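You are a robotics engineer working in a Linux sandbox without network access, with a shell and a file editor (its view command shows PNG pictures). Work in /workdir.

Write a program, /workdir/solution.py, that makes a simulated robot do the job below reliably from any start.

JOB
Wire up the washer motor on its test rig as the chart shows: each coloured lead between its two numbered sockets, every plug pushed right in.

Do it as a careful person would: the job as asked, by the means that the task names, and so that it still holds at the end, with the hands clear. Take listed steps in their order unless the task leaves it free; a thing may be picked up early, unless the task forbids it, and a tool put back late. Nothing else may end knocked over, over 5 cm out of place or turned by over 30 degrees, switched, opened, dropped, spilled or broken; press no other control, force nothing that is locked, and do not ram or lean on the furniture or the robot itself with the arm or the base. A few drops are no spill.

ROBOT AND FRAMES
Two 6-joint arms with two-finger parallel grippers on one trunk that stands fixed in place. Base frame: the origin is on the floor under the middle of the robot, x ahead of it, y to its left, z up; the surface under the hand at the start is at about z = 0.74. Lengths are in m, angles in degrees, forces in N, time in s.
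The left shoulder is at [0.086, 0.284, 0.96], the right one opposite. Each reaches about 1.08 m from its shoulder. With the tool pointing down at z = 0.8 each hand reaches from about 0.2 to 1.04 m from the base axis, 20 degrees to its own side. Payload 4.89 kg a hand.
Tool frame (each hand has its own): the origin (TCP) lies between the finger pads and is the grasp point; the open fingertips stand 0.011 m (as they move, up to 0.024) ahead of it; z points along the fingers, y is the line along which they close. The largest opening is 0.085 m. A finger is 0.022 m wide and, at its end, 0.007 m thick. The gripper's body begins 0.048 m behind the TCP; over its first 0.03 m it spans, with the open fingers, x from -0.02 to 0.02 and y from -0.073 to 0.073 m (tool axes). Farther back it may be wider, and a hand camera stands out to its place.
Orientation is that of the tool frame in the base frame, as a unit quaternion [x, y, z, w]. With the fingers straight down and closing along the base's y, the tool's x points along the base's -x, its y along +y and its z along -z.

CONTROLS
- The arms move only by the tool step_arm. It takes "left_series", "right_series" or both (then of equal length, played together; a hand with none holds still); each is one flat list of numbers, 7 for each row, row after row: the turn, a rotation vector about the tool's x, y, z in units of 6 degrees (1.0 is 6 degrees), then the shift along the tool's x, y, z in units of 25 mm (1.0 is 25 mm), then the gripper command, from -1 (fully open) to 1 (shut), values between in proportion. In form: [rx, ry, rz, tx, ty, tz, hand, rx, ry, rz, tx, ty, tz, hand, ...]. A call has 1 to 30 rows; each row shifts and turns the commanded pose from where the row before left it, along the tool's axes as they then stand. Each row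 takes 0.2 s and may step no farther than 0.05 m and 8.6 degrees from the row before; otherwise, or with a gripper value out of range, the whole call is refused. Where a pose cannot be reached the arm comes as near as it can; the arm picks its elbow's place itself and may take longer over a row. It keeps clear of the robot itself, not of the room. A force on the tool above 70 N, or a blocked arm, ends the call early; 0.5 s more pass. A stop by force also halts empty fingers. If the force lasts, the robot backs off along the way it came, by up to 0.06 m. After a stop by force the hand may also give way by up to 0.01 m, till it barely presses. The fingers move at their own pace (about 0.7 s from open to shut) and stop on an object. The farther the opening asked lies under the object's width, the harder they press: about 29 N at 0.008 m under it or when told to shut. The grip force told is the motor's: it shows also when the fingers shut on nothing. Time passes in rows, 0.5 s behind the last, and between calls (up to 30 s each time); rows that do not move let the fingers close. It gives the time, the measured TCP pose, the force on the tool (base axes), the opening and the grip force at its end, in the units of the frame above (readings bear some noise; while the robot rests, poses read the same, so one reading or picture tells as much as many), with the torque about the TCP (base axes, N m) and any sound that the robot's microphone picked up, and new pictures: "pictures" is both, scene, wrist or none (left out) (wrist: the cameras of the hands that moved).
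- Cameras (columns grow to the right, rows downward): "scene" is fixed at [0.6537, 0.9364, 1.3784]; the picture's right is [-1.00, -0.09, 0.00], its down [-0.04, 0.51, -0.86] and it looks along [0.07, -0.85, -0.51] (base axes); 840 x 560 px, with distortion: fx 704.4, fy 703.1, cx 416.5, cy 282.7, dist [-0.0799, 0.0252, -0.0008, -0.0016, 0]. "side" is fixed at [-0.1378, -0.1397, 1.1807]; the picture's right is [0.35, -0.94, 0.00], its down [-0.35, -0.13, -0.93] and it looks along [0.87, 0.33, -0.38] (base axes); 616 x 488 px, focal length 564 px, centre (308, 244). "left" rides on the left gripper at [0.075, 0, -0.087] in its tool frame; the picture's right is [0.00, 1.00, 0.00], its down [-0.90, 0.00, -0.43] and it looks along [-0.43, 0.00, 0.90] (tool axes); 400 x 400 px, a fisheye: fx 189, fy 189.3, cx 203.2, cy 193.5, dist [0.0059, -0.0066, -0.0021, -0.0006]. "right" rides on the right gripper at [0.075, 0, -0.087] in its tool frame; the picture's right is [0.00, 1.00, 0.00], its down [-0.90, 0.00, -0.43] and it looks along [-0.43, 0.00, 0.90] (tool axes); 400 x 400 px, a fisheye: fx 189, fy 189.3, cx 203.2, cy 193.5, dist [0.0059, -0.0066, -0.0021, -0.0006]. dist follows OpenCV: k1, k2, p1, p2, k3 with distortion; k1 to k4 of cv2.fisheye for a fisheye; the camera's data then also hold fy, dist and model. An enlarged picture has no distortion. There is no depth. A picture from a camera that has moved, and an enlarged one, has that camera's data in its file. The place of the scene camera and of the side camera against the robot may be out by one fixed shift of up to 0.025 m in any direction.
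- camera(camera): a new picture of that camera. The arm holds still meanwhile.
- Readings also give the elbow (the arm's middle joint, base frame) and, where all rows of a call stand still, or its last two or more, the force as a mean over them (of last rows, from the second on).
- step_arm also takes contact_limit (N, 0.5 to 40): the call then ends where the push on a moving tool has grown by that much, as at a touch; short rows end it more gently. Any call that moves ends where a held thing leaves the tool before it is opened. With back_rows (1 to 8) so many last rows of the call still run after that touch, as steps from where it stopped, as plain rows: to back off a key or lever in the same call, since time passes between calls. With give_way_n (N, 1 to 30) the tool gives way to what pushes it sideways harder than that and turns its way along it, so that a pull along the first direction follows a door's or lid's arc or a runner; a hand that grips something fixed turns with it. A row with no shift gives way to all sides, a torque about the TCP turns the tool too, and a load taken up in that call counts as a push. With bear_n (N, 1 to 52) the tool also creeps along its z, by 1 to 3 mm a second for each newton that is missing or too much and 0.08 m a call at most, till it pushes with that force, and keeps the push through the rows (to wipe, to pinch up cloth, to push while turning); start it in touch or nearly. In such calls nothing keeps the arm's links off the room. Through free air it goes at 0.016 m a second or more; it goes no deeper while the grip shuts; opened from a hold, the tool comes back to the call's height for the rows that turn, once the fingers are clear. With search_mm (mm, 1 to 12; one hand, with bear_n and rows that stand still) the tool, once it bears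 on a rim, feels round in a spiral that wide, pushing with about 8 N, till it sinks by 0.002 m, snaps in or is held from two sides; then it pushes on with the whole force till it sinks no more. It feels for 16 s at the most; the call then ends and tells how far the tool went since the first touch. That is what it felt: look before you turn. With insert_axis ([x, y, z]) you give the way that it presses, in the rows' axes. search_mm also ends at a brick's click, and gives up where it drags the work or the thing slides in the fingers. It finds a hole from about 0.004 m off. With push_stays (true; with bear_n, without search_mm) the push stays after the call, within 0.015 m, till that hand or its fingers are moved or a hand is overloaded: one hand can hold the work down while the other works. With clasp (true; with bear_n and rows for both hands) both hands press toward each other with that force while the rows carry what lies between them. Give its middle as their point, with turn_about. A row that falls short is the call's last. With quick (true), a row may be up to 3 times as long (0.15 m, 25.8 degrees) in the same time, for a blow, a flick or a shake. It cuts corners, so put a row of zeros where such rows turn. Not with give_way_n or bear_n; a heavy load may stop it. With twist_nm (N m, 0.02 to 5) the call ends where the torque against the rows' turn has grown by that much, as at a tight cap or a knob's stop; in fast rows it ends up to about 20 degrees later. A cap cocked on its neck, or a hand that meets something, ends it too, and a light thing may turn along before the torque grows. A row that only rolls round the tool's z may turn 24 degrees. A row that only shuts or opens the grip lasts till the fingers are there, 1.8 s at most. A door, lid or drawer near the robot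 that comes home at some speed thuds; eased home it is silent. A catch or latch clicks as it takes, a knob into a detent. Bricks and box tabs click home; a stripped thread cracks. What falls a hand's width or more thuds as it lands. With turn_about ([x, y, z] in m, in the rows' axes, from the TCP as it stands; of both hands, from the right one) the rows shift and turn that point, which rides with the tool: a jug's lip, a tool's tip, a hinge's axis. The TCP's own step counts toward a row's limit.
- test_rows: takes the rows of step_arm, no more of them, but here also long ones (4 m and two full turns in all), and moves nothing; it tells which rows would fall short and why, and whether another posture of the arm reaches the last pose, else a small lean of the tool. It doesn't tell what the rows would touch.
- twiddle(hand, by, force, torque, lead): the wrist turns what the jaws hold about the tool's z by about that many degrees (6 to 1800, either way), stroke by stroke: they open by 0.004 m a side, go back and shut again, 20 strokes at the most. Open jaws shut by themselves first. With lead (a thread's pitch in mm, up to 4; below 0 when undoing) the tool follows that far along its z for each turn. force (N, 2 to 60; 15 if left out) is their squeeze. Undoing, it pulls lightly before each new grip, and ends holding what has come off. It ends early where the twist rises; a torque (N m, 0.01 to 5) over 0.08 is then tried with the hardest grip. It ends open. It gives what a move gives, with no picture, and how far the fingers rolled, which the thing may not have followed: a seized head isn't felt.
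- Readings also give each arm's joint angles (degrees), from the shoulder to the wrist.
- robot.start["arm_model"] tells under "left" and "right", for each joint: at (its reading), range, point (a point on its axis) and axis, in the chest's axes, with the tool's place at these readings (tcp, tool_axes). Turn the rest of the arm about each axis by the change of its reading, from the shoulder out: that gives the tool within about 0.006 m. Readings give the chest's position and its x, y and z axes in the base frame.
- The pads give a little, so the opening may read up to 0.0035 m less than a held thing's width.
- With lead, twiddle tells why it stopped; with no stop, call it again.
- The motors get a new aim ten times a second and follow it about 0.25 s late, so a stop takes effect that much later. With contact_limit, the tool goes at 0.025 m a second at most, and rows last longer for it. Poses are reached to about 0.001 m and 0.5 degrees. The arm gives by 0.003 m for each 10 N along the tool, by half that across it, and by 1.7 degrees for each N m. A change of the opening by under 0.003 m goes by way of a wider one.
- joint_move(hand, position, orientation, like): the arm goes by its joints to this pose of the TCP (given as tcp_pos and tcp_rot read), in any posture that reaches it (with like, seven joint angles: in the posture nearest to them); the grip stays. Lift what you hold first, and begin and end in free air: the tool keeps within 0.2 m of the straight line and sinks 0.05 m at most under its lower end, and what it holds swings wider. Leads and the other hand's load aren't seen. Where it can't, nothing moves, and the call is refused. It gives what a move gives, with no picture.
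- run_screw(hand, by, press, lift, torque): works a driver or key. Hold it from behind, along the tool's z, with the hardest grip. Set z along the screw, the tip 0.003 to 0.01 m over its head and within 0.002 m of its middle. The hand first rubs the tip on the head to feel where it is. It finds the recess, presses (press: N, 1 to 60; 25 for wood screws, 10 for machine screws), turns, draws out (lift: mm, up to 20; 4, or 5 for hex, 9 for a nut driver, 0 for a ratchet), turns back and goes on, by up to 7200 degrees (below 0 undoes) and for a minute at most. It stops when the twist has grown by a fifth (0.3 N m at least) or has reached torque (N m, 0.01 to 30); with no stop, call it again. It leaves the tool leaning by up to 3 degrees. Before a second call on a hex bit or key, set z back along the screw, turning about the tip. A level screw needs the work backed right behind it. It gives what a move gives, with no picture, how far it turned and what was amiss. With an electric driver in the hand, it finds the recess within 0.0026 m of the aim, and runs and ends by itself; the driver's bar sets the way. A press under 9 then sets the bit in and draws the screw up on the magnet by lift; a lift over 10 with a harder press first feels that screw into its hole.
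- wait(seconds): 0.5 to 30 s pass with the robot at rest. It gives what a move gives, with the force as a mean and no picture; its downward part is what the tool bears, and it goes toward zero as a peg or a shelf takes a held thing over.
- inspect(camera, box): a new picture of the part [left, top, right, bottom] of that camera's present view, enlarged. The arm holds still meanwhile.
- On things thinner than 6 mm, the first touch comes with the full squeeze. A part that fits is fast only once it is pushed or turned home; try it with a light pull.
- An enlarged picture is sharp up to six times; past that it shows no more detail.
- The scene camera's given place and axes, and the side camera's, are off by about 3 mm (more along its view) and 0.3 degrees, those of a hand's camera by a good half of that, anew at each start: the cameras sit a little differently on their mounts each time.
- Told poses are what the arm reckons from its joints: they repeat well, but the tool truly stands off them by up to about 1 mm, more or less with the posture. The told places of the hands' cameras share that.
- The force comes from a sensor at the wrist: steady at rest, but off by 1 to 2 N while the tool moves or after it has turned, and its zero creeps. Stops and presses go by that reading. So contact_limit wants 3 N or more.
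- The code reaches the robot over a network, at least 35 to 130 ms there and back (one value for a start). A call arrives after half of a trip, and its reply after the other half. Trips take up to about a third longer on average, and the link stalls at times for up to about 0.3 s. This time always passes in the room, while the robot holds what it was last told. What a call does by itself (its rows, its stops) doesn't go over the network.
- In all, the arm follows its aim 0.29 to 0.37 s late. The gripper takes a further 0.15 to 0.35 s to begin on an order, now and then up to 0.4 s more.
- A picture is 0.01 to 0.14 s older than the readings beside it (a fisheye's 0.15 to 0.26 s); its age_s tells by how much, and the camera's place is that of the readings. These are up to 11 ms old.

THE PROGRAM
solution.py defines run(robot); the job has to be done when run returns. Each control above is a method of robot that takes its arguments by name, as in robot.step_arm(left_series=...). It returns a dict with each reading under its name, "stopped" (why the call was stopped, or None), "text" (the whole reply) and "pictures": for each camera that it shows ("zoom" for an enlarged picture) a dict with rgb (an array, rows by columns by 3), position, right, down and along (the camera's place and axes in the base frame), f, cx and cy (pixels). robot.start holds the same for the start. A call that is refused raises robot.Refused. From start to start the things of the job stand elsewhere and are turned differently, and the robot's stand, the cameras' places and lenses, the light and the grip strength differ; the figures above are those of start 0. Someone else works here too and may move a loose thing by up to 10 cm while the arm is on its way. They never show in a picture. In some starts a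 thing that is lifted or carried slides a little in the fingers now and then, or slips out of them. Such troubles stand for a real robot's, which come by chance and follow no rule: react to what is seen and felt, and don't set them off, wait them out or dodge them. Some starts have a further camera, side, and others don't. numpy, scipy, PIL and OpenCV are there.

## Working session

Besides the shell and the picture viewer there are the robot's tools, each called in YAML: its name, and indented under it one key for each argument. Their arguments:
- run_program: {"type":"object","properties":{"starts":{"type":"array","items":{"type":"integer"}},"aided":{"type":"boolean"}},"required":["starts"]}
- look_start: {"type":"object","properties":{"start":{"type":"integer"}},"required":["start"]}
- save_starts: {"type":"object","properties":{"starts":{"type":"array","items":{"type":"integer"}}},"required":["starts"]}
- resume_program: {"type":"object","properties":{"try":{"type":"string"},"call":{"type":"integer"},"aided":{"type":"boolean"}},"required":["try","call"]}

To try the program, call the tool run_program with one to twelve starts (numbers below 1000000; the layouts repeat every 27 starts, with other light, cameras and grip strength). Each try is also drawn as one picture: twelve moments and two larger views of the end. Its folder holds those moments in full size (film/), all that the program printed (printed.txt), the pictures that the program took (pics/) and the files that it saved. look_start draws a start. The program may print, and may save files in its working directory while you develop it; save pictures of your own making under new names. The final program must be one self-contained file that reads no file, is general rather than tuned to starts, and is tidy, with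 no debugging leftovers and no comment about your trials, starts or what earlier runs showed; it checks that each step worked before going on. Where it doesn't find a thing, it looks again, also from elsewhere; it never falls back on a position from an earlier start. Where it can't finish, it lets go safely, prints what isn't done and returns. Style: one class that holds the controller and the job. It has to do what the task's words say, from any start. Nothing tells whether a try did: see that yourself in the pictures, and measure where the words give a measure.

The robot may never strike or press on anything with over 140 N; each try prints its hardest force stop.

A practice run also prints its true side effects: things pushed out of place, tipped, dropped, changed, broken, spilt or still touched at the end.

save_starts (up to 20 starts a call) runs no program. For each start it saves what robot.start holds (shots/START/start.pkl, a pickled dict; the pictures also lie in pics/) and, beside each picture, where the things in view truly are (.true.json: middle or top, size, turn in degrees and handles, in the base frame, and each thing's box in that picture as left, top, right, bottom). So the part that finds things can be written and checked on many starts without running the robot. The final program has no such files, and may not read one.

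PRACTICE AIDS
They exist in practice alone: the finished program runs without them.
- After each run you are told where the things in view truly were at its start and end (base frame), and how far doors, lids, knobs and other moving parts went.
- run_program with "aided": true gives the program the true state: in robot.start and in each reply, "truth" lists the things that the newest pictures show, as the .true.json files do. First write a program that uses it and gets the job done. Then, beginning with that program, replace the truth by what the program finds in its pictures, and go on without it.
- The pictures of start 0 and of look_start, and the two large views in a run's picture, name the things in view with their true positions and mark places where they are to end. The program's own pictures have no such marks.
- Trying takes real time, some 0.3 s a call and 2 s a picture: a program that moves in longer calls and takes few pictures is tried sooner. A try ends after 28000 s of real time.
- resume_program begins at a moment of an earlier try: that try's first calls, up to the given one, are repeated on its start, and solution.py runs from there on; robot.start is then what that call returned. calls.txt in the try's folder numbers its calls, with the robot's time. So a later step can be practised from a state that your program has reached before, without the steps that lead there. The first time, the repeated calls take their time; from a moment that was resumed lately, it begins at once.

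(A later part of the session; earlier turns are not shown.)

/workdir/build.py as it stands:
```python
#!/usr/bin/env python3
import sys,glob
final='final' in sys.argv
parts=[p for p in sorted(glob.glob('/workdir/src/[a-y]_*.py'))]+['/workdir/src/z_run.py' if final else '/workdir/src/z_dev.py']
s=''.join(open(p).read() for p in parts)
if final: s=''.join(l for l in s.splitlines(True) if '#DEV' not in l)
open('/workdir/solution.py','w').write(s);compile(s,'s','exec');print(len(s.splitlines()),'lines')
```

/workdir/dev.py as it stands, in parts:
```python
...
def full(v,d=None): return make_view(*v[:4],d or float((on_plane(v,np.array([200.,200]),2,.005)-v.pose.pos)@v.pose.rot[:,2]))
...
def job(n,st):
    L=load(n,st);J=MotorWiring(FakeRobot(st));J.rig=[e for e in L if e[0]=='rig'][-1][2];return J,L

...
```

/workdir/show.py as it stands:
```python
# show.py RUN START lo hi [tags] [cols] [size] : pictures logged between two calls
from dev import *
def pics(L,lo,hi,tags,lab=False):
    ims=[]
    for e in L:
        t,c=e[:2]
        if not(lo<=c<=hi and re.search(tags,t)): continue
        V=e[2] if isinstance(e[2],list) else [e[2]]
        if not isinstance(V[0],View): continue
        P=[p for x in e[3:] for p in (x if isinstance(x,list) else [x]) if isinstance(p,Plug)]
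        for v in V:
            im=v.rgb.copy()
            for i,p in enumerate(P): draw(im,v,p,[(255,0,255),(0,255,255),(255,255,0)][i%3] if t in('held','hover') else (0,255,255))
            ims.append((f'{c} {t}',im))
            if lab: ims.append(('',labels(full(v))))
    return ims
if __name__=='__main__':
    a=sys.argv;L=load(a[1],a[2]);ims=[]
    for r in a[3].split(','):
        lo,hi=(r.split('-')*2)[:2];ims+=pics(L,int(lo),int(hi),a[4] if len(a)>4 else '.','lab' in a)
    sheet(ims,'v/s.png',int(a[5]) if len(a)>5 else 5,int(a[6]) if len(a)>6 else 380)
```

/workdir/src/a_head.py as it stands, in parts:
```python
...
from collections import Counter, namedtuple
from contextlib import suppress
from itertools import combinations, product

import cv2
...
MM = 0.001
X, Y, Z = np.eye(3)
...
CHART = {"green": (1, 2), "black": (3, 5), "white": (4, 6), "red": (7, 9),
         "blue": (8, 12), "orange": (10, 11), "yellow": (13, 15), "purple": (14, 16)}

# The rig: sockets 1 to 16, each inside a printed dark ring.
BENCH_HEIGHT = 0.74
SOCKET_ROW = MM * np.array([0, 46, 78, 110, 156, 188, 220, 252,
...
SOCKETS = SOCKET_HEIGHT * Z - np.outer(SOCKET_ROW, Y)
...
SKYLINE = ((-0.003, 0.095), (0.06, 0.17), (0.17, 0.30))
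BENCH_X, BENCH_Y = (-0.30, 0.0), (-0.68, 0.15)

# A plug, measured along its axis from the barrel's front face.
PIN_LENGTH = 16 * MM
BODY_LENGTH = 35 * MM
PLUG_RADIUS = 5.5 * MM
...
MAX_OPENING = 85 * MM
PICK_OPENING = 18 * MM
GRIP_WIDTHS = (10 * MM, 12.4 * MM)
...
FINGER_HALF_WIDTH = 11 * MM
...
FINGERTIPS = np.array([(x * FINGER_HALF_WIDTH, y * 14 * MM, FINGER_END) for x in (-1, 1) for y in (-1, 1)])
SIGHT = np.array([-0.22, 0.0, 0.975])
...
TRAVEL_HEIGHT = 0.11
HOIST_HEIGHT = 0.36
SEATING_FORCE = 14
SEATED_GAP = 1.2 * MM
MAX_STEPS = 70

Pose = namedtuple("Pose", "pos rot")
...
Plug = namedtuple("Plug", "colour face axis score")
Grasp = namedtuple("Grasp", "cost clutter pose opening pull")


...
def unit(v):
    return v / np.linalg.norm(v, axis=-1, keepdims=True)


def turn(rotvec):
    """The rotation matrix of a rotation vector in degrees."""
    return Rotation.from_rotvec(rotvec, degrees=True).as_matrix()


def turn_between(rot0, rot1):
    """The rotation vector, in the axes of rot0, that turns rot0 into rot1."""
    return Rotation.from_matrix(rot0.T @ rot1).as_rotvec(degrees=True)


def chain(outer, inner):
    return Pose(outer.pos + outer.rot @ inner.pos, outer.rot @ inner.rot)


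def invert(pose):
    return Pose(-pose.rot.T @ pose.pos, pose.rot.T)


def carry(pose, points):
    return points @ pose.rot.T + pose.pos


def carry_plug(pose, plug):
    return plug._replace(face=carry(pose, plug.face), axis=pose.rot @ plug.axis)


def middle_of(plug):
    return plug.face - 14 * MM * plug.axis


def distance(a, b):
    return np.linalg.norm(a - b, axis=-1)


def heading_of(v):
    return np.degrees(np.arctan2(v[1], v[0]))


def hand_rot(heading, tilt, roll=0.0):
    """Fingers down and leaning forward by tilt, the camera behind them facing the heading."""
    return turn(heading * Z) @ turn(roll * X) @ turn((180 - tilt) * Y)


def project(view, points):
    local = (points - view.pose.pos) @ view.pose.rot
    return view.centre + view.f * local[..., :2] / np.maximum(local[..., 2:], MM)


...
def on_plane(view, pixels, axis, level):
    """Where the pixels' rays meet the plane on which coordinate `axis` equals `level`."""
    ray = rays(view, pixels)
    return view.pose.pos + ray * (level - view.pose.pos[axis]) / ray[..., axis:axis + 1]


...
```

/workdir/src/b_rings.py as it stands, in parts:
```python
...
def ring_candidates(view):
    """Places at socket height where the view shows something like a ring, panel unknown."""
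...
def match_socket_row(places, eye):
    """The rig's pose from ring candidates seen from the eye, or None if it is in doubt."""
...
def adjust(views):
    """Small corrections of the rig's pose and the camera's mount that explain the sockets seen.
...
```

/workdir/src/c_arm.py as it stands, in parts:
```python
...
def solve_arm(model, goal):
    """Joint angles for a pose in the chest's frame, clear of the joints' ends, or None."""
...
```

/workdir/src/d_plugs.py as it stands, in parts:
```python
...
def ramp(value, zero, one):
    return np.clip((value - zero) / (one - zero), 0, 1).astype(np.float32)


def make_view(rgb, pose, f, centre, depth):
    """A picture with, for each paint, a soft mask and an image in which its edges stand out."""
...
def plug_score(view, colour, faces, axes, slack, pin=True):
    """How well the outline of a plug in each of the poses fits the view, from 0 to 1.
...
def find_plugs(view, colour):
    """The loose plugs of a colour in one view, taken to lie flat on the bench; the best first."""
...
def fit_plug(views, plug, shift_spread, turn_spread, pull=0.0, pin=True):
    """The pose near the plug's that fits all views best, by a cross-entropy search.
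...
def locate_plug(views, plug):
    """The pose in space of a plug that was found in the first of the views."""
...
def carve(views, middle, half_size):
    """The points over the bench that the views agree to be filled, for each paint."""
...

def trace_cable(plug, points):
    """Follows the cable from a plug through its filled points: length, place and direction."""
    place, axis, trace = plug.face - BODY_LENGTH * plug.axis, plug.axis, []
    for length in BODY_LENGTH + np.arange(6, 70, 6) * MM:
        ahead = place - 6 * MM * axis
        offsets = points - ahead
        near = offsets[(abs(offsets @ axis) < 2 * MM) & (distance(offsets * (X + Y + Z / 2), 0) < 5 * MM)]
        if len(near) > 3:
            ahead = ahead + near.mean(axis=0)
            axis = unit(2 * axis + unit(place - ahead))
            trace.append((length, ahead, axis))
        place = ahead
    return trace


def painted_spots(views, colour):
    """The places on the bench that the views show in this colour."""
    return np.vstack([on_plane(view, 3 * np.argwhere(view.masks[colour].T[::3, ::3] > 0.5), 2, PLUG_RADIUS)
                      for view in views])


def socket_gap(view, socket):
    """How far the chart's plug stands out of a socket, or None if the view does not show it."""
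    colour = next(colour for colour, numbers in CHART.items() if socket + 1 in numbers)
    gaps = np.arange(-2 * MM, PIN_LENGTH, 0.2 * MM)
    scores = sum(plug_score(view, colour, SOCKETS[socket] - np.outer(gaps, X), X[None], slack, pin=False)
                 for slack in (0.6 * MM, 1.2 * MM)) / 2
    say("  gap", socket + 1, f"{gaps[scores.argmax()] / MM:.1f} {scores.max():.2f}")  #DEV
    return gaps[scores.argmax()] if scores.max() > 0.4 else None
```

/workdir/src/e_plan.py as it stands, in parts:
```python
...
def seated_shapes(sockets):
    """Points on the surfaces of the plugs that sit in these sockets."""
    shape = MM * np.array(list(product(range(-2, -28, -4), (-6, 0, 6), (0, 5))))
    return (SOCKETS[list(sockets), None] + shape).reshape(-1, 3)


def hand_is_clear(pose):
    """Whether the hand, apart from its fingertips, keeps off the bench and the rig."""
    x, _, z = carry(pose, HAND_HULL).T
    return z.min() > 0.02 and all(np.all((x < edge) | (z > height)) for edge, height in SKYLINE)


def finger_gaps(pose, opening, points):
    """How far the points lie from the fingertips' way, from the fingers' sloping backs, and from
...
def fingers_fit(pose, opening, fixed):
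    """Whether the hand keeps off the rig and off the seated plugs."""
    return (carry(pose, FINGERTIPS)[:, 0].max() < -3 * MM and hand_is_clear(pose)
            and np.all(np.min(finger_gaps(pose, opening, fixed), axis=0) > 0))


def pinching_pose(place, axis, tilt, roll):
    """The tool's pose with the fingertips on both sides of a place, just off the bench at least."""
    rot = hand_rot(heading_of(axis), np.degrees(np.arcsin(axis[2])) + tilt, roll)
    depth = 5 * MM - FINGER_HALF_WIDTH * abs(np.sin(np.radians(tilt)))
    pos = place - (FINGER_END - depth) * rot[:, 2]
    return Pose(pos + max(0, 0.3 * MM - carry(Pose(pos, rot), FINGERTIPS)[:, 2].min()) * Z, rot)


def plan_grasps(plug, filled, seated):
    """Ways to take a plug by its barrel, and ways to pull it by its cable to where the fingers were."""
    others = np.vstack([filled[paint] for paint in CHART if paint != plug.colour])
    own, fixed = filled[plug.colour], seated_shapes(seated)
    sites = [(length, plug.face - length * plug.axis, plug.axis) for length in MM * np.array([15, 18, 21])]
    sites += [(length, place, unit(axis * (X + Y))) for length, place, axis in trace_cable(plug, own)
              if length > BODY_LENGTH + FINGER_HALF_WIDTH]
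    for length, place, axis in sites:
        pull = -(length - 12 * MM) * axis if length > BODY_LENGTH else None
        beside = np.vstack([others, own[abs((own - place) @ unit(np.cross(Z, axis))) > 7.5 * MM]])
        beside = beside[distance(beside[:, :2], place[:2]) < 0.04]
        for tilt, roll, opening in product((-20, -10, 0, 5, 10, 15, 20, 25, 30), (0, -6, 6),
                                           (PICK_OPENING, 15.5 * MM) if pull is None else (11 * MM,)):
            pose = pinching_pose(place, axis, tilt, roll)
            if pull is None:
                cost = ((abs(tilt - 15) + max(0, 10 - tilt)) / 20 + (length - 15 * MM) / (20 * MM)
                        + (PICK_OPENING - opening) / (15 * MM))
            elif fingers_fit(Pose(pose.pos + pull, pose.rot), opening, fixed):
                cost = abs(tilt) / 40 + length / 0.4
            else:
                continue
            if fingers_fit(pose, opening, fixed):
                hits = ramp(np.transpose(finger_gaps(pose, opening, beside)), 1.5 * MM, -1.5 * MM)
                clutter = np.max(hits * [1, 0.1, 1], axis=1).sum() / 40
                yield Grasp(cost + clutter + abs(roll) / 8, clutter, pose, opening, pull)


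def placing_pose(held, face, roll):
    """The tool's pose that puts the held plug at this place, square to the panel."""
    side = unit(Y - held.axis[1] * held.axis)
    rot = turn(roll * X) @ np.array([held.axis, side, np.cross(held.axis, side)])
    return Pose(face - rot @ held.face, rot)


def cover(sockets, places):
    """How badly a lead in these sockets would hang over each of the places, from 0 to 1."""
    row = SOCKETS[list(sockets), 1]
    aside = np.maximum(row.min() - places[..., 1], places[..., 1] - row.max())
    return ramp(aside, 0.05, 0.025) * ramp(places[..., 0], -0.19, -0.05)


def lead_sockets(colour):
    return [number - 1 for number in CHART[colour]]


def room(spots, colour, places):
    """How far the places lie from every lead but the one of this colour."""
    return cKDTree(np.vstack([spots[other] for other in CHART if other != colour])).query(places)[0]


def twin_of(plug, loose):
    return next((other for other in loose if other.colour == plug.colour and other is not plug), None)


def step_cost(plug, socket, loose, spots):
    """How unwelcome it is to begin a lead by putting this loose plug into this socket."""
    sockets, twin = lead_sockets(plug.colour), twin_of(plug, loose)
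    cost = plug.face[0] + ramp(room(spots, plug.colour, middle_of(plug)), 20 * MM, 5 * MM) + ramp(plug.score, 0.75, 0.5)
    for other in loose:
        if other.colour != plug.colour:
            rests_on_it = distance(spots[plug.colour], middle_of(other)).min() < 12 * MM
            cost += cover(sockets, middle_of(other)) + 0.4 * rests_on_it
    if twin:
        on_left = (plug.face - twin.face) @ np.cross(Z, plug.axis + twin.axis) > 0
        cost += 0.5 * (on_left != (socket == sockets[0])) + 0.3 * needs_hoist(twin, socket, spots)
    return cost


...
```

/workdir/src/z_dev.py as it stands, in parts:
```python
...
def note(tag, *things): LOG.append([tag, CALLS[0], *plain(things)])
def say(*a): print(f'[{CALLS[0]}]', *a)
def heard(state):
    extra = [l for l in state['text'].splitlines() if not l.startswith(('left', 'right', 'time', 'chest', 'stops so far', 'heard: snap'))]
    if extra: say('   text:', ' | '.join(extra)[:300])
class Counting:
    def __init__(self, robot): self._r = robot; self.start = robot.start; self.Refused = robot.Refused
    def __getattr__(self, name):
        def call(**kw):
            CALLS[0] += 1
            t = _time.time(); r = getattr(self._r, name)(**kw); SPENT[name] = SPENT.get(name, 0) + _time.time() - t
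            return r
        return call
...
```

```bash
cd /workdir && mkdir -p old && cp -r src old/src_run010 && python3 - <<'E'
import re
def sub(path,a,b,cnt=1):
    s=open(path).read();assert s.count(a)>=1,(path,a);open(path,'w').write(s.replace(a,b))
H='src/a_head.py';D='src/d_plugs.py';P='src/e_plan.py';M='src/m_main.py'
sub(H,'from contextlib import suppress\n','from contextlib import suppress\nfrom functools import cache\n')
sub(H,'''BENCH_X, BENCH_Y = (-0.30, 0.0), (-0.68, 0.15)
''','''# The part of the bench on which plugs are laid down.
BENCH_LOW, BENCH_HIGH = np.array([-0.26, -0.63]), np.array([0.0, 0.11])
''')
sub(H,'''# A plug, measured along its axis from the barrel's front face.
''','''# A lead and its plugs, measured from the barrels' front faces.
LEAD_LENGTH = 0.334
''')
sub(H,'''HOIST_HEIGHT = 0.36
SEATING_FORCE = 14
SEATED_GAP = 1.2 * MM
MAX_STEPS = 70
''','''HOIST_HEIGHT = 0.35
# The x at which the hand is behind the loops of all wired leads.
BEHIND_LOOPS = -0.19
SEATING_FORCE = 14
SEATED_GAP = 1.2 * MM
# How many steps in a row may pass without a further plug going in.
PATIENCE = 14
''')
sub(H,'''Grasp = namedtuple("Grasp", "cost clutter pose opening pull")
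''','''Grasp = namedtuple("Grasp", "cost pose opening pull")
Landing = namedtuple("Landing", "worth socket side place")
''')
sub(D,'''def trace_cable(plug, points):''','''def trace_cable(plug, points, longest):''')
sub(D,'''BODY_LENGTH + np.arange(6, 70, 6) * MM:''','''np.arange(BODY_LENGTH + 6 * MM, longest, 6 * MM):''')
sub(D,'''def socket_gap(view, socket):
    """How far the chart's plug stands out of a socket, or None if the view does not show it."""
    colour = next(colour for colour, numbers in CHART.items() if socket + 1 in numbers)
    gaps = np.arange(-2 * MM, PIN_LENGTH, 0.2 * MM)
    scores = sum(plug_score(view, colour, SOCKETS[socket] - np.outer(gaps, X), X[None], slack, pin=False)
                 for slack in (0.6 * MM, 1.2 * MM)) / 2
    say("  gap", socket + 1, f"{gaps[scores.argmax()] / MM:.1f} {scores.max():.2f}")  #DEV
    return gaps[scores.argmax()] if scores.max() > 0.4 else None
''','''def lying_across(views, colour):
    """The colours of the leads that lie across this one, each filling a gap in its picture."""
    disc = cv2.getStructuringElement(cv2.MORPH_ELLIPSE, (19, 19))
    gaps = [cv2.morphologyEx(view.masks[colour], cv2.MORPH_CLOSE, disc) - view.masks[colour] for view in views]
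    return {other for other in CHART for gap, view in zip(gaps, views)
            if other != colour and np.sum(gap * view.masks[other]) > 6}


def socket_gap(view, socket):
    """How far the chart's plug stands out of a socket; endless if the view does not show it."""
    gaps = np.arange(-2 * MM, PIN_LENGTH, 0.2 * MM)
    faces = SOCKETS[socket] - np.outer(gaps, X)
    scores = sum(plug_score(view, COLOUR_AT[socket], faces, X[None], slack, pin=False)
                 for slack in (0.6 * MM, 1.2 * MM)) / 2
    say("  gap", socket + 1, f"{gaps[scores.argmax()] / MM:.1f} {scores.max():.2f}")  #DEV
    return gaps[scores.argmax()] if scores.max() > 0.45 else np.inf
''')
sub(H,'''"purple": (14, 16)}
''','''"purple": (14, 16)}
SOCKETS_OF = {colour: [number - 1 for number in numbers] for colour, numbers in CHART.items()}
COLOUR_AT = {socket: colour for colour, sockets in SOCKETS_OF.items() for socket in sockets}
''')
s=open(P).read()
head=s[:s.index('def plan_grasps')]
open(P,'w').write(head+'''def placing_pose(held, face, roll):
    """The tool's pose that puts the held plug at this place, square to the panel."""
    side = unit(Y - held.axis[1] * held.axis)
    rot = turn(roll * X) @ np.array([held.axis, side, np.cross(held.axis, side)])
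    return Pose(face - rot @ held.face, rot)


def on_bench(place, margin=0.0):
    return np.all(place[:2] > BENCH_LOW + margin) and np.all(place[:2] < BENCH_HIGH - margin)


def loop_depth(colours, place):
    """How far a place lies within the loop that one of these leads makes when it is wired."""
    depth = -np.inf
    for colour in colours:
        left, right = SOCKETS[SOCKETS_OF[colour], 1]
        radius = (left - right) / 2
        in_bend = max(0, -place[0] - (LEAD_LENGTH - np.pi * radius) / 2)
        depth = max(depth, radius - np.hypot(in_bend, place[1] - (left + right) / 2))
    return depth


def pinches(place, axis, openings, colour, filled, fixed):
    """Ways to put the fingers about a place on a lead, each with its tilt. What lies in the
    fingers' way makes the cost."""
    own = filled[colour]
    beside = np.vstack([filled[other] for other in CHART if other != colour]
                       + [own[abs((own - place) @ unit(np.cross(Z, axis))) > 7.5 * MM]])
    beside = beside[distance(beside[:, :2], place[:2]) < 0.04]
    for tilt, roll, opening in product((-20, -10, 0, 5, 10, 15, 20, 25, 30), (0, -6, 6), openings):
        pose = pinching_pose(place, axis, tilt, roll)
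        if fingers_fit(pose, opening, fixed):
            hits = ramp(np.transpose(finger_gaps(pose, opening, beside)), 1.5 * MM, -1.5 * MM)
            yield tilt, Grasp(np.max(hits * [1, 0.1, 1], axis=1).sum() / 40 + abs(roll) / 8, pose, opening, None)


def barrel_grasps(plug, filled, fixed):
    """Ways to take a plug by its barrel."""
    for length in (15 * MM, 18 * MM, 21 * MM):
        place = plug.face - length * plug.axis
        for tilt, grasp in pinches(place, plug.axis, (PICK_OPENING, 15.5 * MM), plug.colour, filled, fixed):
            cost = ((abs(tilt - 15) + max(0, 10 - tilt)) / 20 + (length - 15 * MM) / (20 * MM)
                    + (PICK_OPENING - grasp.opening) / (15 * MM))
            yield grasp._replace(cost=grasp.cost + cost)


def cable_grasps(plug, trace, filled, fixed, wired):
    """Ways to pull a plug by its cable to where the fingers were, from outside the wired loops."""
    for length, place, axis in trace:
        pull = (place - middle_of(plug)) * (X + Y)
        depth = max(loop_depth(wired, place + part * pull) for part in np.linspace(0, 1, 5))
        if length < BODY_LENGTH + FINGER_HALF_WIDTH or depth > 0 or not on_bench(place + pull * Y, -0.02):
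            continue
        for tilt, grasp in pinches(place, unit(axis * (X + Y)), (11 * MM,), plug.colour, filled, fixed):
            if fingers_fit(Pose(grasp.pose.pos + pull, grasp.pose.rot), grasp.opening, fixed):
                cost = abs(tilt) / 40 + length / 0.4 + 0.5 * ramp(depth, -0.03, 0)
                yield grasp._replace(cost=grasp.cost + cost, pull=pull)


def first_plug(loose, spots, across, penalty):
    """The plug to take first, in the order of the leads that has the fewest in each other's way."""
    def hindrances(plug, other):
        """How much another lead hinders taking the plug: while it is loose, and once it is wired."""
        place, own = middle_of(plug), spots[plug.colour]
        crowds = ramp(distance(spots[other], place).min(initial=1), 18 * MM, 8 * MM)
        covers = ramp(loop_depth([other], place), -25 * MM, -8 * MM)
        covers_any = any(loop_depth([other], middle_of(twin)) > 0 for twin in loose if twin.colour == plug.colour)
        rear = own[distance(own, place) < 0.15, 0].min(initial=0)
        return (0.7 * crowds + 0.5 * (other in across[plug.colour]),
                0.2 * covers_any + covers * (0.8 + 0.5 * ramp(place[0], -0.12, -0.04) + ramp(rear, -0.2, -0.17)))

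    table = [{other: hindrances(plug, other) for other in CHART if other != plug.colour} for plug in loose]

    def cost_from(k, left):
        plug = loose[k]
        return (ramp(plug.score, 0.75, 0.45) + sum(cost for other, (cost, _) in table[k].items() if other in left)
                + max((cost for other, (_, cost) in table[k].items() if other not in left), default=0)
                + least_cost(left - {plug.colour}))

    @cache
    def least_cost(left):
        return min((cost_from(k, left) for k, plug in enumerate(loose) if plug.colour in left), default=0)

    colours = frozenset(plug.colour for plug in loose)
    say("  order", f"{least_cost(colours):.2f}")  #DEV
    return loose[np.argmin([cost_from(k, colours) + penalty(plug) for k, plug in enumerate(loose)])]


def best_landing(sockets, taken):
    """A free place for a lead's second plug while its first is in one of these sockets.

    The place lies to the side of the second plug's own socket, so that the lead takes no twist.
    """
    tree, landings = cKDTree(taken), []
    for socket, x, y in product(sockets, np.arange(-0.205, -0.12, 0.01), np.arange(0.06, 0.18, 0.01)):
        side = 1 if socket == SOCKETS_OF[COLOUR_AT[socket]][1] else -1
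        place = np.array([x, SOCKETS[socket, 1] + side * y, PLUG_RADIUS])
        if np.hypot(x, y) < 0.235 and on_bench(place, 0.035):
            worth = min(tree.query(place)[0], 0.05) - 0.1 * np.hypot(x - BEHIND_LOOPS, y - 0.1)
            landings.append(Landing(worth, socket, side, place))
    return max(landings, key=lambda landing: landing.worth)


''')
E
cat > src/m_main.py <<'E'
# ---------------------------------------------------------------- the job

class Setback(Exception):
    """A step did not work out."""


class MotorWiring:
    def __init__(self, robot):
        self.robot = robot
        self.state = dict(robot.start)
        self.rig = Pose(BENCH_HEIGHT * Z, np.eye(3))
        self.aim = {hand: self.reading(hand) for hand in ("left", "right")}
        self.lens = robot.start["pictures"]["left"]
        axes = Rotation.from_matrix([self.lens[way] for way in ("right", "down", "along")])
        self.camera = chain(invert(self.aim["left"]), Pose(self.lens["position"], axes.as_matrix().T))
        self.arm = robot.start["arm_model"]["left"]
        self.chest = Pose(np.array(self.state["chest position"]), np.transpose(self.state["chest axes"]))
        self.opening = PICK_OPENING
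        self.snapped = False
        self.held = None        # the plug in the fingers, in the tool's frame
        self.spots = {}         # for each colour, where the bench showed it last
        self.seated = set()     # sockets with their plug right in
        self.doubted = set()    # sockets to be looked at before going on
        self.tried = []         # loose plugs that the hand has gone for
        self.tries = Counter()  # for each lead, the tries since a plug of it went in

    # ------------------------------------------------------------ moving

    def reading(self, hand):
        return Pose(np.array(self.state[f"{hand}_tcp_pos"]),
                    Rotation.from_quat(self.state[f"{hand}_tcp_rot"]).as_matrix())

    def tool(self):
        return chain(invert(self.rig), self.reading("left"))

    def force(self):
        return self.state["left_wrist_force"] @ self.rig.rot

    def outward(self, point):
        """The heading from the left arm's base to the point."""
        base = carry(chain(invert(self.rig), self.chest), np.array(self.arm["point"][0]))
        return heading_of(point - base)

    def can_reach(self, pose):
        goal = chain(invert(self.chest), chain(self.rig, pose))
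        return hand_is_clear(pose) and solve_arm(self.arm, goal) is not None

    def play(self, poses, hand="left", step=0.048, **options):
        """Moves along straight lines through the poses and settles; False if stopped on the way."""
        grip = 1 - 2 * self.opening / MAX_OPENING
        rows = []
        for pose in poses:
            start, goal = self.aim[hand], chain(self.rig, pose)
            shift, twist = goal.pos - start.pos, turn_between(start.rot, goal.rot)
            count = int(max(np.linalg.norm(shift) / step, np.linalg.norm(twist) / 8.4) + 0.9999)
            for k in range(count):
                rot = start.rot @ turn(twist * k / count)
                rows.append([*twist / count / 6, *rot.T @ shift / count / 0.025, grip])
            self.aim[hand] = goal
        rows += [[0] * 6 + [grip]] * 3
        for first in range(0, len(rows), 30):
            series = {f"{hand}_series": np.ravel(rows[first:first + 30]).tolist()}
            self.state.update(self.robot.step_arm(**series, **options))
            self.listen()
            heard(self.state)  #DEV
            if self.state["stopped"]:
                self.aim[hand] = self.reading(hand)
                return False
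        return True

    def listen(self):
        """A plug snaps as it goes home, and pops as it is pulled out."""
        sounds = " ".join(line for line in self.state["text"].splitlines() if line.startswith("heard"))
        self.snapped |= "snap" in sounds
        if "pop" in sounds:
            self.doubted |= self.seated

    def move(self, *poses, hand="left", **options):
        """Goes through free air, makes sure that the hand has arrived and keeps the aim true."""
        for path in (poses, poses[-1:], poses[-1:]):
            if not self.play(path, hand, **options):
                raise Setback(self.state["stopped"])
            aim, now = self.aim[hand], self.reading(hand)
            shift, twist = now.pos - aim.pos, turn_between(aim.rot, now.rot)
            if np.linalg.norm(shift) < 3.5 * MM and np.linalg.norm(twist) < 1.2:
                self.aim[hand] = Pose(aim.pos + 0.3 * shift, aim.rot @ turn(0.3 * twist))
                return
            say("off aim", shift / MM, twist, poses[-1].pos / MM, self.force(), self.state["left_joint angles"])  #DEV
            self.aim[hand] = now
        raise Setback("the arm falls short of its aim")

    def shifted(self, shift):
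        """The pose that the hand aims at, shifted."""
        aim = chain(invert(self.rig), self.aim["left"])
        return Pose(aim.pos + shift, aim.rot)

    def route(self, goal):
        """A way to the goal above the leads, on which the wrist stays within its range."""
        path = [Pose(pose.pos + max(0, TRAVEL_HEIGHT - pose.pos[2]) * Z, pose.rot)
                for pose in (self.shifted(0), goal)]
        if np.linalg.norm(turn_between(path[0].rot, goal.rot)) > 110:
            midway = (path[0].pos + path[1].pos) / 2
            path.insert(1, Pose(midway, hand_rot(self.outward(midway), 20)))
        return path + [goal]

    def grip(self, opening):
        self.opening = opening
        self.play([])

    def expect_plug(self):
        if not GRIP_WIDTHS[0] < self.state["left_width"] < GRIP_WIDTHS[1]:
            raise Setback("the fingers do not hold the plug by its barrel")

    def let_go(self):
        """Opens the fingers, draws them out of whatever lies about them and backs off the rig."""
        self.held = None
        if self.opening == 0:
            self.grip(max(self.state["left_width"] + 7 * MM, 13 * MM))
        aim = self.shifted(0)
        if aim.pos[2] < TRAVEL_HEIGHT - 0.01:
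            back = -0.02 * aim.rot[:, 2]
            up = back * (X + Y) + (TRAVEL_HEIGHT - aim.pos[2]) * Z
            away = up + min(0, BEHIND_LOOPS - aim.pos[0]) * X
            self.move(self.shifted(back), self.shifted(up), self.shifted(away), step=0.02)
        self.opening = PICK_OPENING

    # ------------------------------------------------------------ looking

    def look(self, point, radius):
        """An enlarged picture of what lies about the point, from where the hand is."""
        pose = chain(self.tool(), self.camera)
        local = carry(invert(pose), point)
        off_axis = np.arctan2(np.hypot(*local[:2]), local[2])
        middle = [self.lens["cx"], self.lens["cy"]] + self.lens["f"] * off_axis * unit(local[:2])
        half = max(33, round(self.lens["f"] * np.arctan(radius / np.linalg.norm(local))))
        box = np.r_[middle.round() - half, middle.round() + half].clip(0, 399).astype(int)
        shot = self.robot.inspect(camera="left", box=box.tolist())["pictures"]["zoom"]
        return make_view(np.array(shot["rgb"]), pose, shot["f"], np.array([shot["cx"], shot["cy"]]), local[2])

    def look_from(self, point, radius, away, heading, tilt, roll=0):
        """Looks at the point from this far away, leaning the hand more if the reach wants it."""
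        for lean, farther in product(range(0, 41, 8), (0, 0.04, 0.08)):
            rot = hand_rot(heading, tilt + lean, roll)
            pose = Pose(point - rot @ ((away + farther) * SIGHT + self.camera.pos), rot)
            if pose.pos[2] > TRAVEL_HEIGHT - 0.02 and self.can_reach(pose):
                self.move(*self.route(pose))
                return self.look(point, radius)
        raise Setback("the camera cannot be brought to look there")

    def spot_rig(self, eye, heading):
        """Looks for the row of sockets from a place over the bench, given in the base's axes."""
        self.rig = Pose(BENCH_HEIGHT * Z, np.eye(3))
        self.move(Pose(np.array([0.36, -0.5, 0.32]), hand_rot(0, 0)), hand="right")
        rot, places = hand_rot(heading, 30), []
        self.move(self.shifted(max(0, 0.28 - self.tool().pos[2]) * Z), Pose(eye - rot @ self.camera.pos, rot))
        for aside in (-0.33, 0.33):
            view = self.look(eye + rot @ (SIGHT + aside * Y), 0.38)
            places += ring_candidates(view)
            note("find", view)  #DEV
        found = match_socket_row(places, eye)
        if not found:
            raise Setback("the row of sockets was not found")
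        self.rig = chain(self.rig, found)

    def calibrate(self):
        """Measures the rig's pose and the camera's mount on the sockets, from many sides."""
        stands = ((0, 25, 0), (-30, 35, 0), (0, 40, 0), (30, 25, 0), (0, 35, -25), (-35, 25, 0),
                  (0, 15, 0), (35, 40, 0), (0, 35, 25), (-30, 40, 0), (20, 25, 0))
        views = [self.look_from(point, 0.06, 0.2, *stand)
                 for point, stand in zip(np.linspace(SOCKETS[0], SOCKETS[-1], len(stands)), stands)]
        rig, mount, seen, miss = adjust(views)
        note("cal", views)  #DEV
        say("calibrated", rig.pos / MM, mount.pos / MM, len(seen), miss / MM)  #DEV
        if len(seen) < len(SOCKETS) - 1 or miss > 0.3 * MM:
            raise Setback("the sockets could not be measured")
        self.rig, self.camera = chain(self.rig, rig), chain(self.camera, mount)
        note("rig", self.rig)  #DEV

    def seated_of(self, colour):
        return [socket for socket in SOCKETS_OF[colour] if socket in self.seated]

    def leads_with(self, count):
        """The colours of the leads that have this many plugs in."""
        return [colour for colour in CHART if len(self.seated_of(colour)) == count]

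    def tries_at(self, plug):
        return sum(other.colour == plug.colour and distance(middle_of(other), middle_of(plug)) < 15 * MM
                   for other in self.tried)

    def loose_in(self, view, colour):
        """The plugs of a colour that lie whole within the view and are none of the seated ones."""
        seated = on_plane(view, project(view, SOCKETS[self.seated_of(colour)] - 14 * MM * X), 2, PLUG_RADIUS)
        for plug in find_plugs(view, colour):
            ends = project(view, plug.face + np.outer([PIN_LENGTH, -BODY_LENGTH], plug.axis))
            if ends.min() > 0 and ends.max() < len(view.rgb) and np.all(distance(seated, middle_of(plug)) > 12 * MM):
                yield plug

    def survey(self):
        """The loose plugs on the bench, and for each lead those that lie across it.

        Looks again from other sides while a lead that is not wired shows no plug clearly.
        """
        finds = {colour: [] for colour in self.leads_with(0) + self.leads_with(1)}
        for radius, tilt, roll in ((0.15, 0, 0), (0.18, 0, 22), (0.18, 20, -22)):
            row = sorted((0.04, -0.16, -0.36, -0.56), reverse=bool(self.tool().pos[1] > -0.26))
            views = [self.look_from(np.array([-0.14, y, 0]), radius, 0.47, 0, tilt, roll) for y in row]
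            if not roll:
                self.spots = {colour: painted_spots(views, colour) for colour in CHART}
                across = {colour: lying_across(views, colour) for colour in finds}
            for colour, view in product(finds, views):
                finds[colour] += self.loose_in(view, colour)
            note("survey" if not roll else "again", views, sum(finds.values(), []))  #DEV
            if all(any(plug.score > 0.62 for plug in plugs) for plugs in finds.values()):
                break
        loose = []
        for colour in finds:
            plugs = []
            for plug in sorted(finds[colour], key=lambda plug: 0.1 * self.tries_at(plug) - plug.score):
                if all(distance(middle_of(plug), middle_of(other)) > 10 * MM for other in plugs):
                    plugs.append(plug)
            loose += plugs[:2 - len(self.seated_of(colour))]
        return loose, across

    def examine(self, plug, radius):
        """Looks at a plug from four sides; gives its pose in space and what lies about it."""
        point = plug.face - (radius - 0.04) * plug.axis
        views = [self.look_from(point, radius, 3.7 * radius, self.outward(point), tilt, roll)
                 for tilt, roll in ((-10, 0), (3, -25), (28, 0), (3, 25))]
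        for _ in views:
            finds = [locate_plug(views, find) for find in self.loose_in(views[0], plug.colour)]
            note("examine", views, finds)  #DEV
            finds = [find for find in finds if find.score > 0.65 and distance(find.face, plug.face) < 0.04]
            if finds:
                found = min(finds, key=lambda find: distance(middle_of(find), middle_of(plug)) / 0.1 - find.score)
                return found, carve(views, point, radius - 0.01)
            views = views[1:] + views[:1]
        raise Setback("the plug is not where it was seen")

    def measure_held(self):
        """Finds how the plug sits in the fingers now."""
        self.expect_plug()
        tool = self.tool()
        expected = carry_plug(tool, self.held)
        view = self.look(middle_of(expected), 0.03)
        plug = fit_plug([view], expected, (3 * MM, 0.7 * MM, 3 * MM), (0.7, 6), pull=0.003)
        note("held", view, expected, plug)  #DEV
        say("  held", (plug.face - expected.face) / MM, np.degrees(plug.axis - expected.axis), f"{plug.score:.2f} w {self.state['left_width']}")  #DEV
        if plug.score < 0.45:
            raise Setback("the plug is not seen in the fingers")
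        self.held = carry_plug(invert(tool), plug)

    def measure_gaps(self, sockets, tilt, roll):
        """How far the plugs stand out of these sockets, as seen from one side."""
        gaps, middle = {}, np.full(3, np.inf)
        for socket in sorted(sockets):
            if distance(SOCKETS[socket], middle) > 0.055:
                middle = SOCKETS[socket] - [0.015, 0.045, 0]
                view = self.look_from(middle, 0.065, 0.24, 0, tilt, roll)
                note("check", view)  #DEV
            gaps[socket] = socket_gap(view, socket)
        return gaps

    # ------------------------------------------------------------ handling plugs

    def first_in_reach(self, grasps):
        for grasp in sorted(grasps, key=lambda grasp: grasp.cost):
            if self.can_reach(grasp.pose):
                return grasp
        raise Setback("the hand cannot get at the plug")

    def choose_grasp(self, plug):
        """Examines a loose plug; gives its pose and the best way to take it or to pull it clear.

        A loose lead within a wired loop lies under it, and lifting it would thread it through.
        Tries that failed make other grasps more welcome.
        """
        wired, fixed = self.leads_with(2), seated_shapes(self.seated)
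        begun, failed = bool(self.seated_of(plug.colour)), self.tries_at(plug)
        self.tried.append(plug)
        radius = 0.11 if not begun and (failed or loop_depth(wired, middle_of(plug)) > -0.01) else 0.075
        plug, filled = self.examine(plug, radius)
        threads = not begun and loop_depth(wired, plug.face - 20 * MM * plug.axis) > 0
        grasps = [(3 * threads, grasp) for grasp in barrel_grasps(plug, filled, fixed)]
        if not begun:
            trace = trace_cable(plug, filled[plug.colour], 2 * radius - 0.06)
            detour = 0.4 * self.tries[plug.colour] + 0.2 - 0.7 * failed
            grasps += [(detour, grasp) for grasp in cable_grasps(plug, trace, filled, fixed, wired)]
        random = np.random.default_rng(len(self.tried))
        grasp = self.first_in_reach(grasp._replace(cost=grasp.cost + extra + 0.2 * failed * random.random())
                                    for extra, grasp in grasps)
        say("  plug", plug.face / MM, f"head {heading_of(plug.axis):.0f} pitch {np.degrees(np.arcsin(plug.axis[2])):.0f} score {plug.score:.2f} cost {grasp.cost:.2f} open {grasp.opening / MM:.0f} in hand {carry_plug(invert(grasp.pose), plug).face / MM} tilt {np.degrees(np.arccos(min(1, -grasp.pose.rot[2, 2]))):.0f}", "THREADS" * int(threads), "" if grasp.pull is None else f"TUG {grasp.pull / MM}")  #DEV
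        return plug, grasp

    def pinch(self, plug, grasp):
        """Comes down to the grasp, if the plug is still in its place, and shuts the fingers."""
        self.opening, pose = grasp.opening, grasp.pose
        self.move(*self.route(Pose(pose.pos - 0.04 * pose.rot[:, 2], pose.rot)))
        if grasp.pull is None:
            view = self.look(middle_of(plug), 0.035)
            seen = fit_plug([view], plug, (MM, MM, 0.1 * MM), (2, 0.1), pull=0.003, pin=False)
            note("hover", view, plug, seen)  #DEV
            say("  hover", (seen.face - plug.face) / MM, f"{seen.score:.2f}")  #DEV
            if seen.score < 0.4 or distance(middle_of(seen), middle_of(plug)) > 2.5 * MM:
                raise Setback("the plug has moved")
        rest = self.force()  #DEV
        self.play([pose], step=5 * MM, contact_limit=8)
        say("  down", (self.tool().pos - pose.pos) / MM, self.force() - rest)  #DEV
        if distance(self.tool().pos, pose.pos) > 3.5 * MM:
            raise Setback("something is in the fingers' way")
        self.grip(0)
        say("  shut", self.state["left_width"], self.force() - rest)  #DEV
        if self.state["left_width"] < MM:
            raise Setback("the fingers closed on nothing")

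    def take(self, plug, grasp):
        self.pinch(plug, grasp)
        self.expect_plug()
        held = carry_plug(invert(self.tool()), plug)
        self.held = held._replace(face=held.face * (X + Z), axis=unit(held.axis * (X + Z)))

    def take_at_socket(self, socket, gap):
        plug = Plug(COLOUR_AT[socket], SOCKETS[socket] - gap * X, X, 1)
        self.doubted.add(socket)
        self.take(plug, self.first_in_reach(
            Grasp(tilt, pinching_pose(plug.face - 15 * MM * X, X, tilt, 0), PICK_OPENING, None)
            for tilt in range(15, 36, 5)))

    def unplug(self, socket):
        self.take_at_socket(socket, 0)
        self.move(self.shifted(-(PIN_LENGTH + 9 * MM) * X), step=3 * MM, contact_limit=30)
        self.seated.discard(socket)
        self.measure_held()

    def tug(self, plug, grasp):
        """Draws a plug into the open by its cable."""
        self.pinch(plug, grasp)
        lift = 0.012 * Z
        self.move(self.shifted(lift), self.shifted(lift + grasp.pull), step=0.01, contact_limit=6)
        self.play([self.shifted(-0.7 * lift)], contact_limit=4)

    def landing(self, sockets):
        """The best landing for the held lead, clear of other leads and of places tried in vain."""
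        colour = self.held.colour
        taken = [self.spots[other] for other in CHART if other != colour]
        return best_landing(sockets, np.vstack(taken + [middle_of(plug) for plug in self.tried
                                                        if plug.colour == colour and self.tries_at(plug) > 1]))

    def hoist(self, landing):
        """Lifts the whole lead by the held plug and lays its other plug down on the landing."""
        rot = hand_rot(0, 40)
        top = Pose(np.array([BEHIND_LOOPS + 0.01, self.tool().pos[1], HOIST_HEIGHT]), rot)
        say("  hoist", landing.place / MM, landing.socket + 1, f"{landing.worth / MM:.0f}")  #DEV
        self.move(*self.route(top), step=0.025, contact_limit=6)
        self.expect_plug()
        # The hanging plug touches down behind the hand and topples away from the socket.
        over = landing.place * (X + Y) + [0.025, -0.033 * landing.side, 0]
        self.move(Pose(over + HOIST_HEIGHT * Z, rot), step=0.02)
        self.move(Pose(over + (TRAVEL_HEIGHT + 0.03) * Z, rot), step=0.02)

    def offer(self, socket, gap):
        """The tool's pose with the held plug on the socket's axis, its barrel this far out."""
        for roll in (0, 10, -10, 20, -20, 30, -30):
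            pose = placing_pose(self.held, SOCKETS[socket], roll)
            if self.can_reach(pose) and carry(pose, FINGERTIPS)[:, 0].max() < -0.5 * MM:
                return Pose(pose.pos - gap * X, pose.rot)
        raise Setback("the plug sits badly in the fingers")

    def standing_out(self):
        """How far the held plug's barrel is from the panel."""
        return -carry(self.tool(), self.held.face)[0]

    def push_home(self, socket, rest):
        """Pushes the held plug on until it bears; True if it is right in then."""
        way = self.standing_out() + 4 * MM
        for _ in range(5):
            self.play([self.shifted(way * X)], step=3 * MM, contact_limit=25)
            say("  push", carry(self.tool(), self.held.face) / MM - SOCKETS[socket] / MM, self.force() - rest, self.snapped)  #DEV
            if (rest - self.force())[0] > SEATING_FORCE:
                break
            way = 1.5 * MM
        self.play([self.shifted((self.tool().pos - self.shifted(0).pos) * X)])
        return self.snapped or socket_gap(self.look(SOCKETS[socket] - 0.015 * X, 0.03), socket) < SEATED_GAP

    def insert(self, socket):
        """Puts the held plug into the socket; if that fails, the plug is drawn clear of it."""
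        self.move(*self.route(self.offer(socket, PIN_LENGTH + 9 * MM)), step=0.02)
        for _ in range(3):
            self.measure_held()
            self.move(self.offer(socket, PIN_LENGTH + 3 * MM), step=5 * MM)
            rest, self.snapped = self.force(), False
            self.doubted.add(socket)
            self.play([self.offer(socket, PIN_LENGTH - 4.5 * MM)], step=2.5 * MM, contact_limit=12)
            say("  enter", socket + 1, carry(self.tool(), self.held.face) / MM - SOCKETS[socket] / MM, self.force() - rest)  #DEV
            entered = (rest - self.force())[0] < 6 and not self.state["stopped"]
            if not entered:
                note("enter", self.look(SOCKETS[socket] - 0.015 * X, 0.02))  #DEV
                on_rim = self.standing_out()
                self.play([], bear_n=12, search_mm=5, insert_axis=self.held.axis.tolist())
                entered = self.standing_out() < on_rim - 1.5 * MM
            if entered and self.push_home(socket, rest):
                self.held = None
                self.seated.add(socket)
                self.doubted.discard(socket)
                return
            self.play([self.shifted((self.standing_out() - PIN_LENGTH - 9 * MM) * X)], step=4 * MM)
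        raise Setback("the plug does not go into its socket")

    def set_down(self):
        """Lays what the fingers hold on the bench behind the loops, to be taken afresh."""
        place, heading = np.array([BEHIND_LOOPS, self.tool().pos[1], PLUG_RADIUS]), 0
        if self.seated_of(self.held.colour):
            landing = self.landing(self.seated_of(self.held.colour))
            place, heading = landing.place, 80 * landing.side
        pose = pinching_pose(place + 2 * MM * Z, turn(heading * Z)[:, 0], 15, 0)
        self.held = None
        self.play(self.route(pose), step=0.02, contact_limit=6)

    def free_hand(self):
        if self.held and self.state["left_width"] > MM:
            self.set_down()
        self.let_go()

    # ------------------------------------------------------------ the whole job

    def find_rig(self):
        """True once the rig is found and measured."""
        for eye, heading in product(((0.5, 0.2, 0.36), (0.42, 0.25, 0.32), (0.5, 0.0, 0.36)), (-45, 0, 45)):
            with suppress(Setback, self.robot.Refused):
                self.spot_rig(np.array(eye), heading)
                self.calibrate()
                return True
        return False

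    def begin_lead(self):
        """Lays out the held lead and puts its first plug in."""
        landing = self.landing(SOCKETS_OF[self.held.colour])
        self.hoist(landing)
        self.insert(landing.socket)

    def wire_next(self):
        """Works on the next plug. A lead that is begun is finished first; if its second plug
        cannot be had, the first is pulled and the lead is laid out anew."""
        loose, across = self.survey()
        begun = self.leads_with(1)
        if begun:
            colour = begun[0]
            plug = next((plug for plug in loose if plug.colour == colour and self.tries[colour] < 3), None)
        elif loose:
            plug = first_plug(loose, self.spots, across, lambda plug: 0.6 * self.tries_at(plug))
            colour = plug.colour
        else:
            self.doubted = set(COLOUR_AT) - self.seated
            raise Setback("no loose plug is in sight")
        say(f"STEP {colour} {len(begun)}", plug and plug.face / MM, plug and f"score {plug.score:.2f}", f"loose {len(loose)}+{len(self.seated)} t {self.state['time']}")  #DEV
        self.tries[colour] += 1
        if plug:
            plug, grasp = self.choose_grasp(plug)
            if grasp.pull is not None:
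                return self.tug(plug, grasp)
            self.take(plug, grasp)
        else:
            self.tries[colour] = 0
            self.unplug(*self.seated_of(colour))
        if self.seated_of(colour):
            self.insert(*set(SOCKETS_OF[colour]) - self.seated)
        else:
            self.begin_lead()
        self.tries[colour] = 0
        if len(self.seated) == len(SOCKETS):
            self.doubted |= self.seated

    def check_sockets(self):
        """Looks whether the doubted sockets have their plugs right in, from up to three sides,
        and pushes home the plugs that stand out."""
        gaps = dict.fromkeys(self.doubted, np.inf)
        for tilt, roll in ((0, 0), (10, 25), (10, -25)):
            seen = self.measure_gaps([socket for socket in gaps if gaps[socket] > SEATED_GAP], tilt, roll)
            gaps = {socket: min(gap, seen.get(socket, np.inf)) for socket, gap in gaps.items()}
        self.seated = self.seated - self.doubted | {socket for socket in gaps if gaps[socket] <= SEATED_GAP}
        self.doubted = {socket for socket in gaps if SEATED_GAP < gaps[socket] < np.inf}
        for socket in sorted(self.doubted):
            say("  PRESS", socket + 1)  #DEV
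            self.take_at_socket(socket, gaps[socket])
            self.push_home(socket, self.force())
            self.let_go()

    def wire_all(self):
        most, idle = 0, 0
        while idle < PATIENCE and (self.doubted or len(self.seated) < len(SOCKETS)):
            with suppress(Setback, self.robot.Refused):
                self.free_hand()
                if self.doubted:
                    self.check_sockets()
                else:
                    self.wire_next()
            most, idle = (len(self.seated), 0) if len(self.seated) > most else (most, idle + 1)

    def stand_back(self):
        for _ in range(3):
            with suppress(Setback, self.robot.Refused):
                self.free_hand()
                return self.move(*self.route(Pose(np.array([-0.28, -0.2, 0.3]), hand_rot(0, 0))))

    def run(self):
        if self.find_rig():
            self.wire_all()
            self.survey()  #DEV
            self.stand_back()
        for socket in sorted(set(COLOUR_AT) - self.seated):
            print(f"Not done: the {COLOUR_AT[socket]} lead is not right in socket {socket + 1}.")
        for socket in sorted(self.seated & self.doubted):
            print(f"Not checked: the {COLOUR_AT[socket]} plug in socket {socket + 1}.")
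        say("RESULT", len(self.seated), self.doubted, self.state["time"])  #DEV


E
python3 - <<'E'
p='/workdir/src/z_dev.py';s=open(p).read()
s=s.replace("class Counting:",'''class suppress:
    def __init__(self, *kinds): self.kinds = kinds
    def __enter__(self): pass
    def __exit__(self, kind, error, tb):
        if kind and issubclass(kind, self.kinds): say('  SETBACK', error); return True
class Counting:''')
open(p,'w').write(s)
E
./build.py && cat > t5.py <<'E'
from show import *
for n,s in [(10,i) for i in range(6)]+[(8,17)]:
    J,L=job(n,s)
    e=[e for e in L if e[0]=='survey'][0]
    V=[full(v) for v in e[2]];loose=e[3]
    spots={c:painted_spots(V,c) for c in CHART};across={c:lying_across(V,c) for c in CHART}
    print(s,{k:v for k,v in across.items() if v})
    S.say=lambda *a:print(a[1],end=' ')
    t=time.time()
    while loose:
        p=first_plug(loose,spots,across,lambda p:0);print(p.colour,end='; ');loose=[q for q in loose if q.colour!=p.colour]
    print(round(time.time()-t,2))
E
python3 t5.py
```

```text
1147 lines
0 {'green': {'yellow', 'orange'}, 'black': {'white', 'yellow'}, 'white': {'black'}, 'red': {'orange'}, 'orange': {'black', 'green'}, 'yellow': {'orange', 'green'}, 'purple': {'white'}}
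2.24 green; 1.20 black; 0.20 white; 0.20 orange; 0.20 red; 0.00 blue; 0.00 yellow; 0.00 purple; 0.11
1 {'green': {'yellow'}, 'black': {'white'}, 'white': {'black'}, 'orange': {'white', 'yellow', 'green'}, 'yellow': {'orange', 'green'}}
2.04 yellow; 1.04 green; 1.04 white; 0.54 blue; 0.54 orange; 0.54 red; 0.00 black; 0.00 purple; 0.11
2 {'black': {'white'}, 'white': {'black', 'green'}, 'red': {'black', 'orange', 'purple'}, 'orange': {'red', 'purple'}, 'purple': {'red'}}
2.65 black; 2.15 purple; 1.65 blue; 1.33 orange; 0.83 red; 0.83 green; 0.00 white; 0.00 yellow; 0.08
3 {'black': {'purple', 'white', 'green', 'blue'}, 'white': {'black'}}
2.06 black; 0.06 white; 0.06 yellow; 0.06 green; 0.06 purple; 0.00 blue; 0.00 orange; 0.00 red; 0.11
4 {'green': {'yellow'}, 'black': {'white', 'yellow'}, 'white': {'black'}, 'red': {'yellow', 'orange', 'green'}, 'blue': {'yellow'}, 'orange': {'yellow', 'black', 'green'}, 'yellow': {'green'}}
2.68 yellow; 2.18 green; 2.18 black; 1.68 white; 1.68 orange; 1.68 red; 0.40 blue; 0.00 purple; 0.12
5 {'green': {'yellow', 'orange'}, 'black': {'white'}, 'white': {'black'}, 'orange': {'yellow', 'green'}, 'yellow': {'orange', 'green'}}
2.02 orange; 1.02 red; 1.02 purple; 1.00 yellow; 0.50 green; 0.50 black; 0.00 white; 0.00 blue; 0.12
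17 {'black': {'white'}, 'white': {'black'}}
0.70 blue; 0.70 orange; 0.70 red; 0.70 green; 0.70 black; 0.20 white; 0.00 yellow; 0.00 purple; 0.12
```

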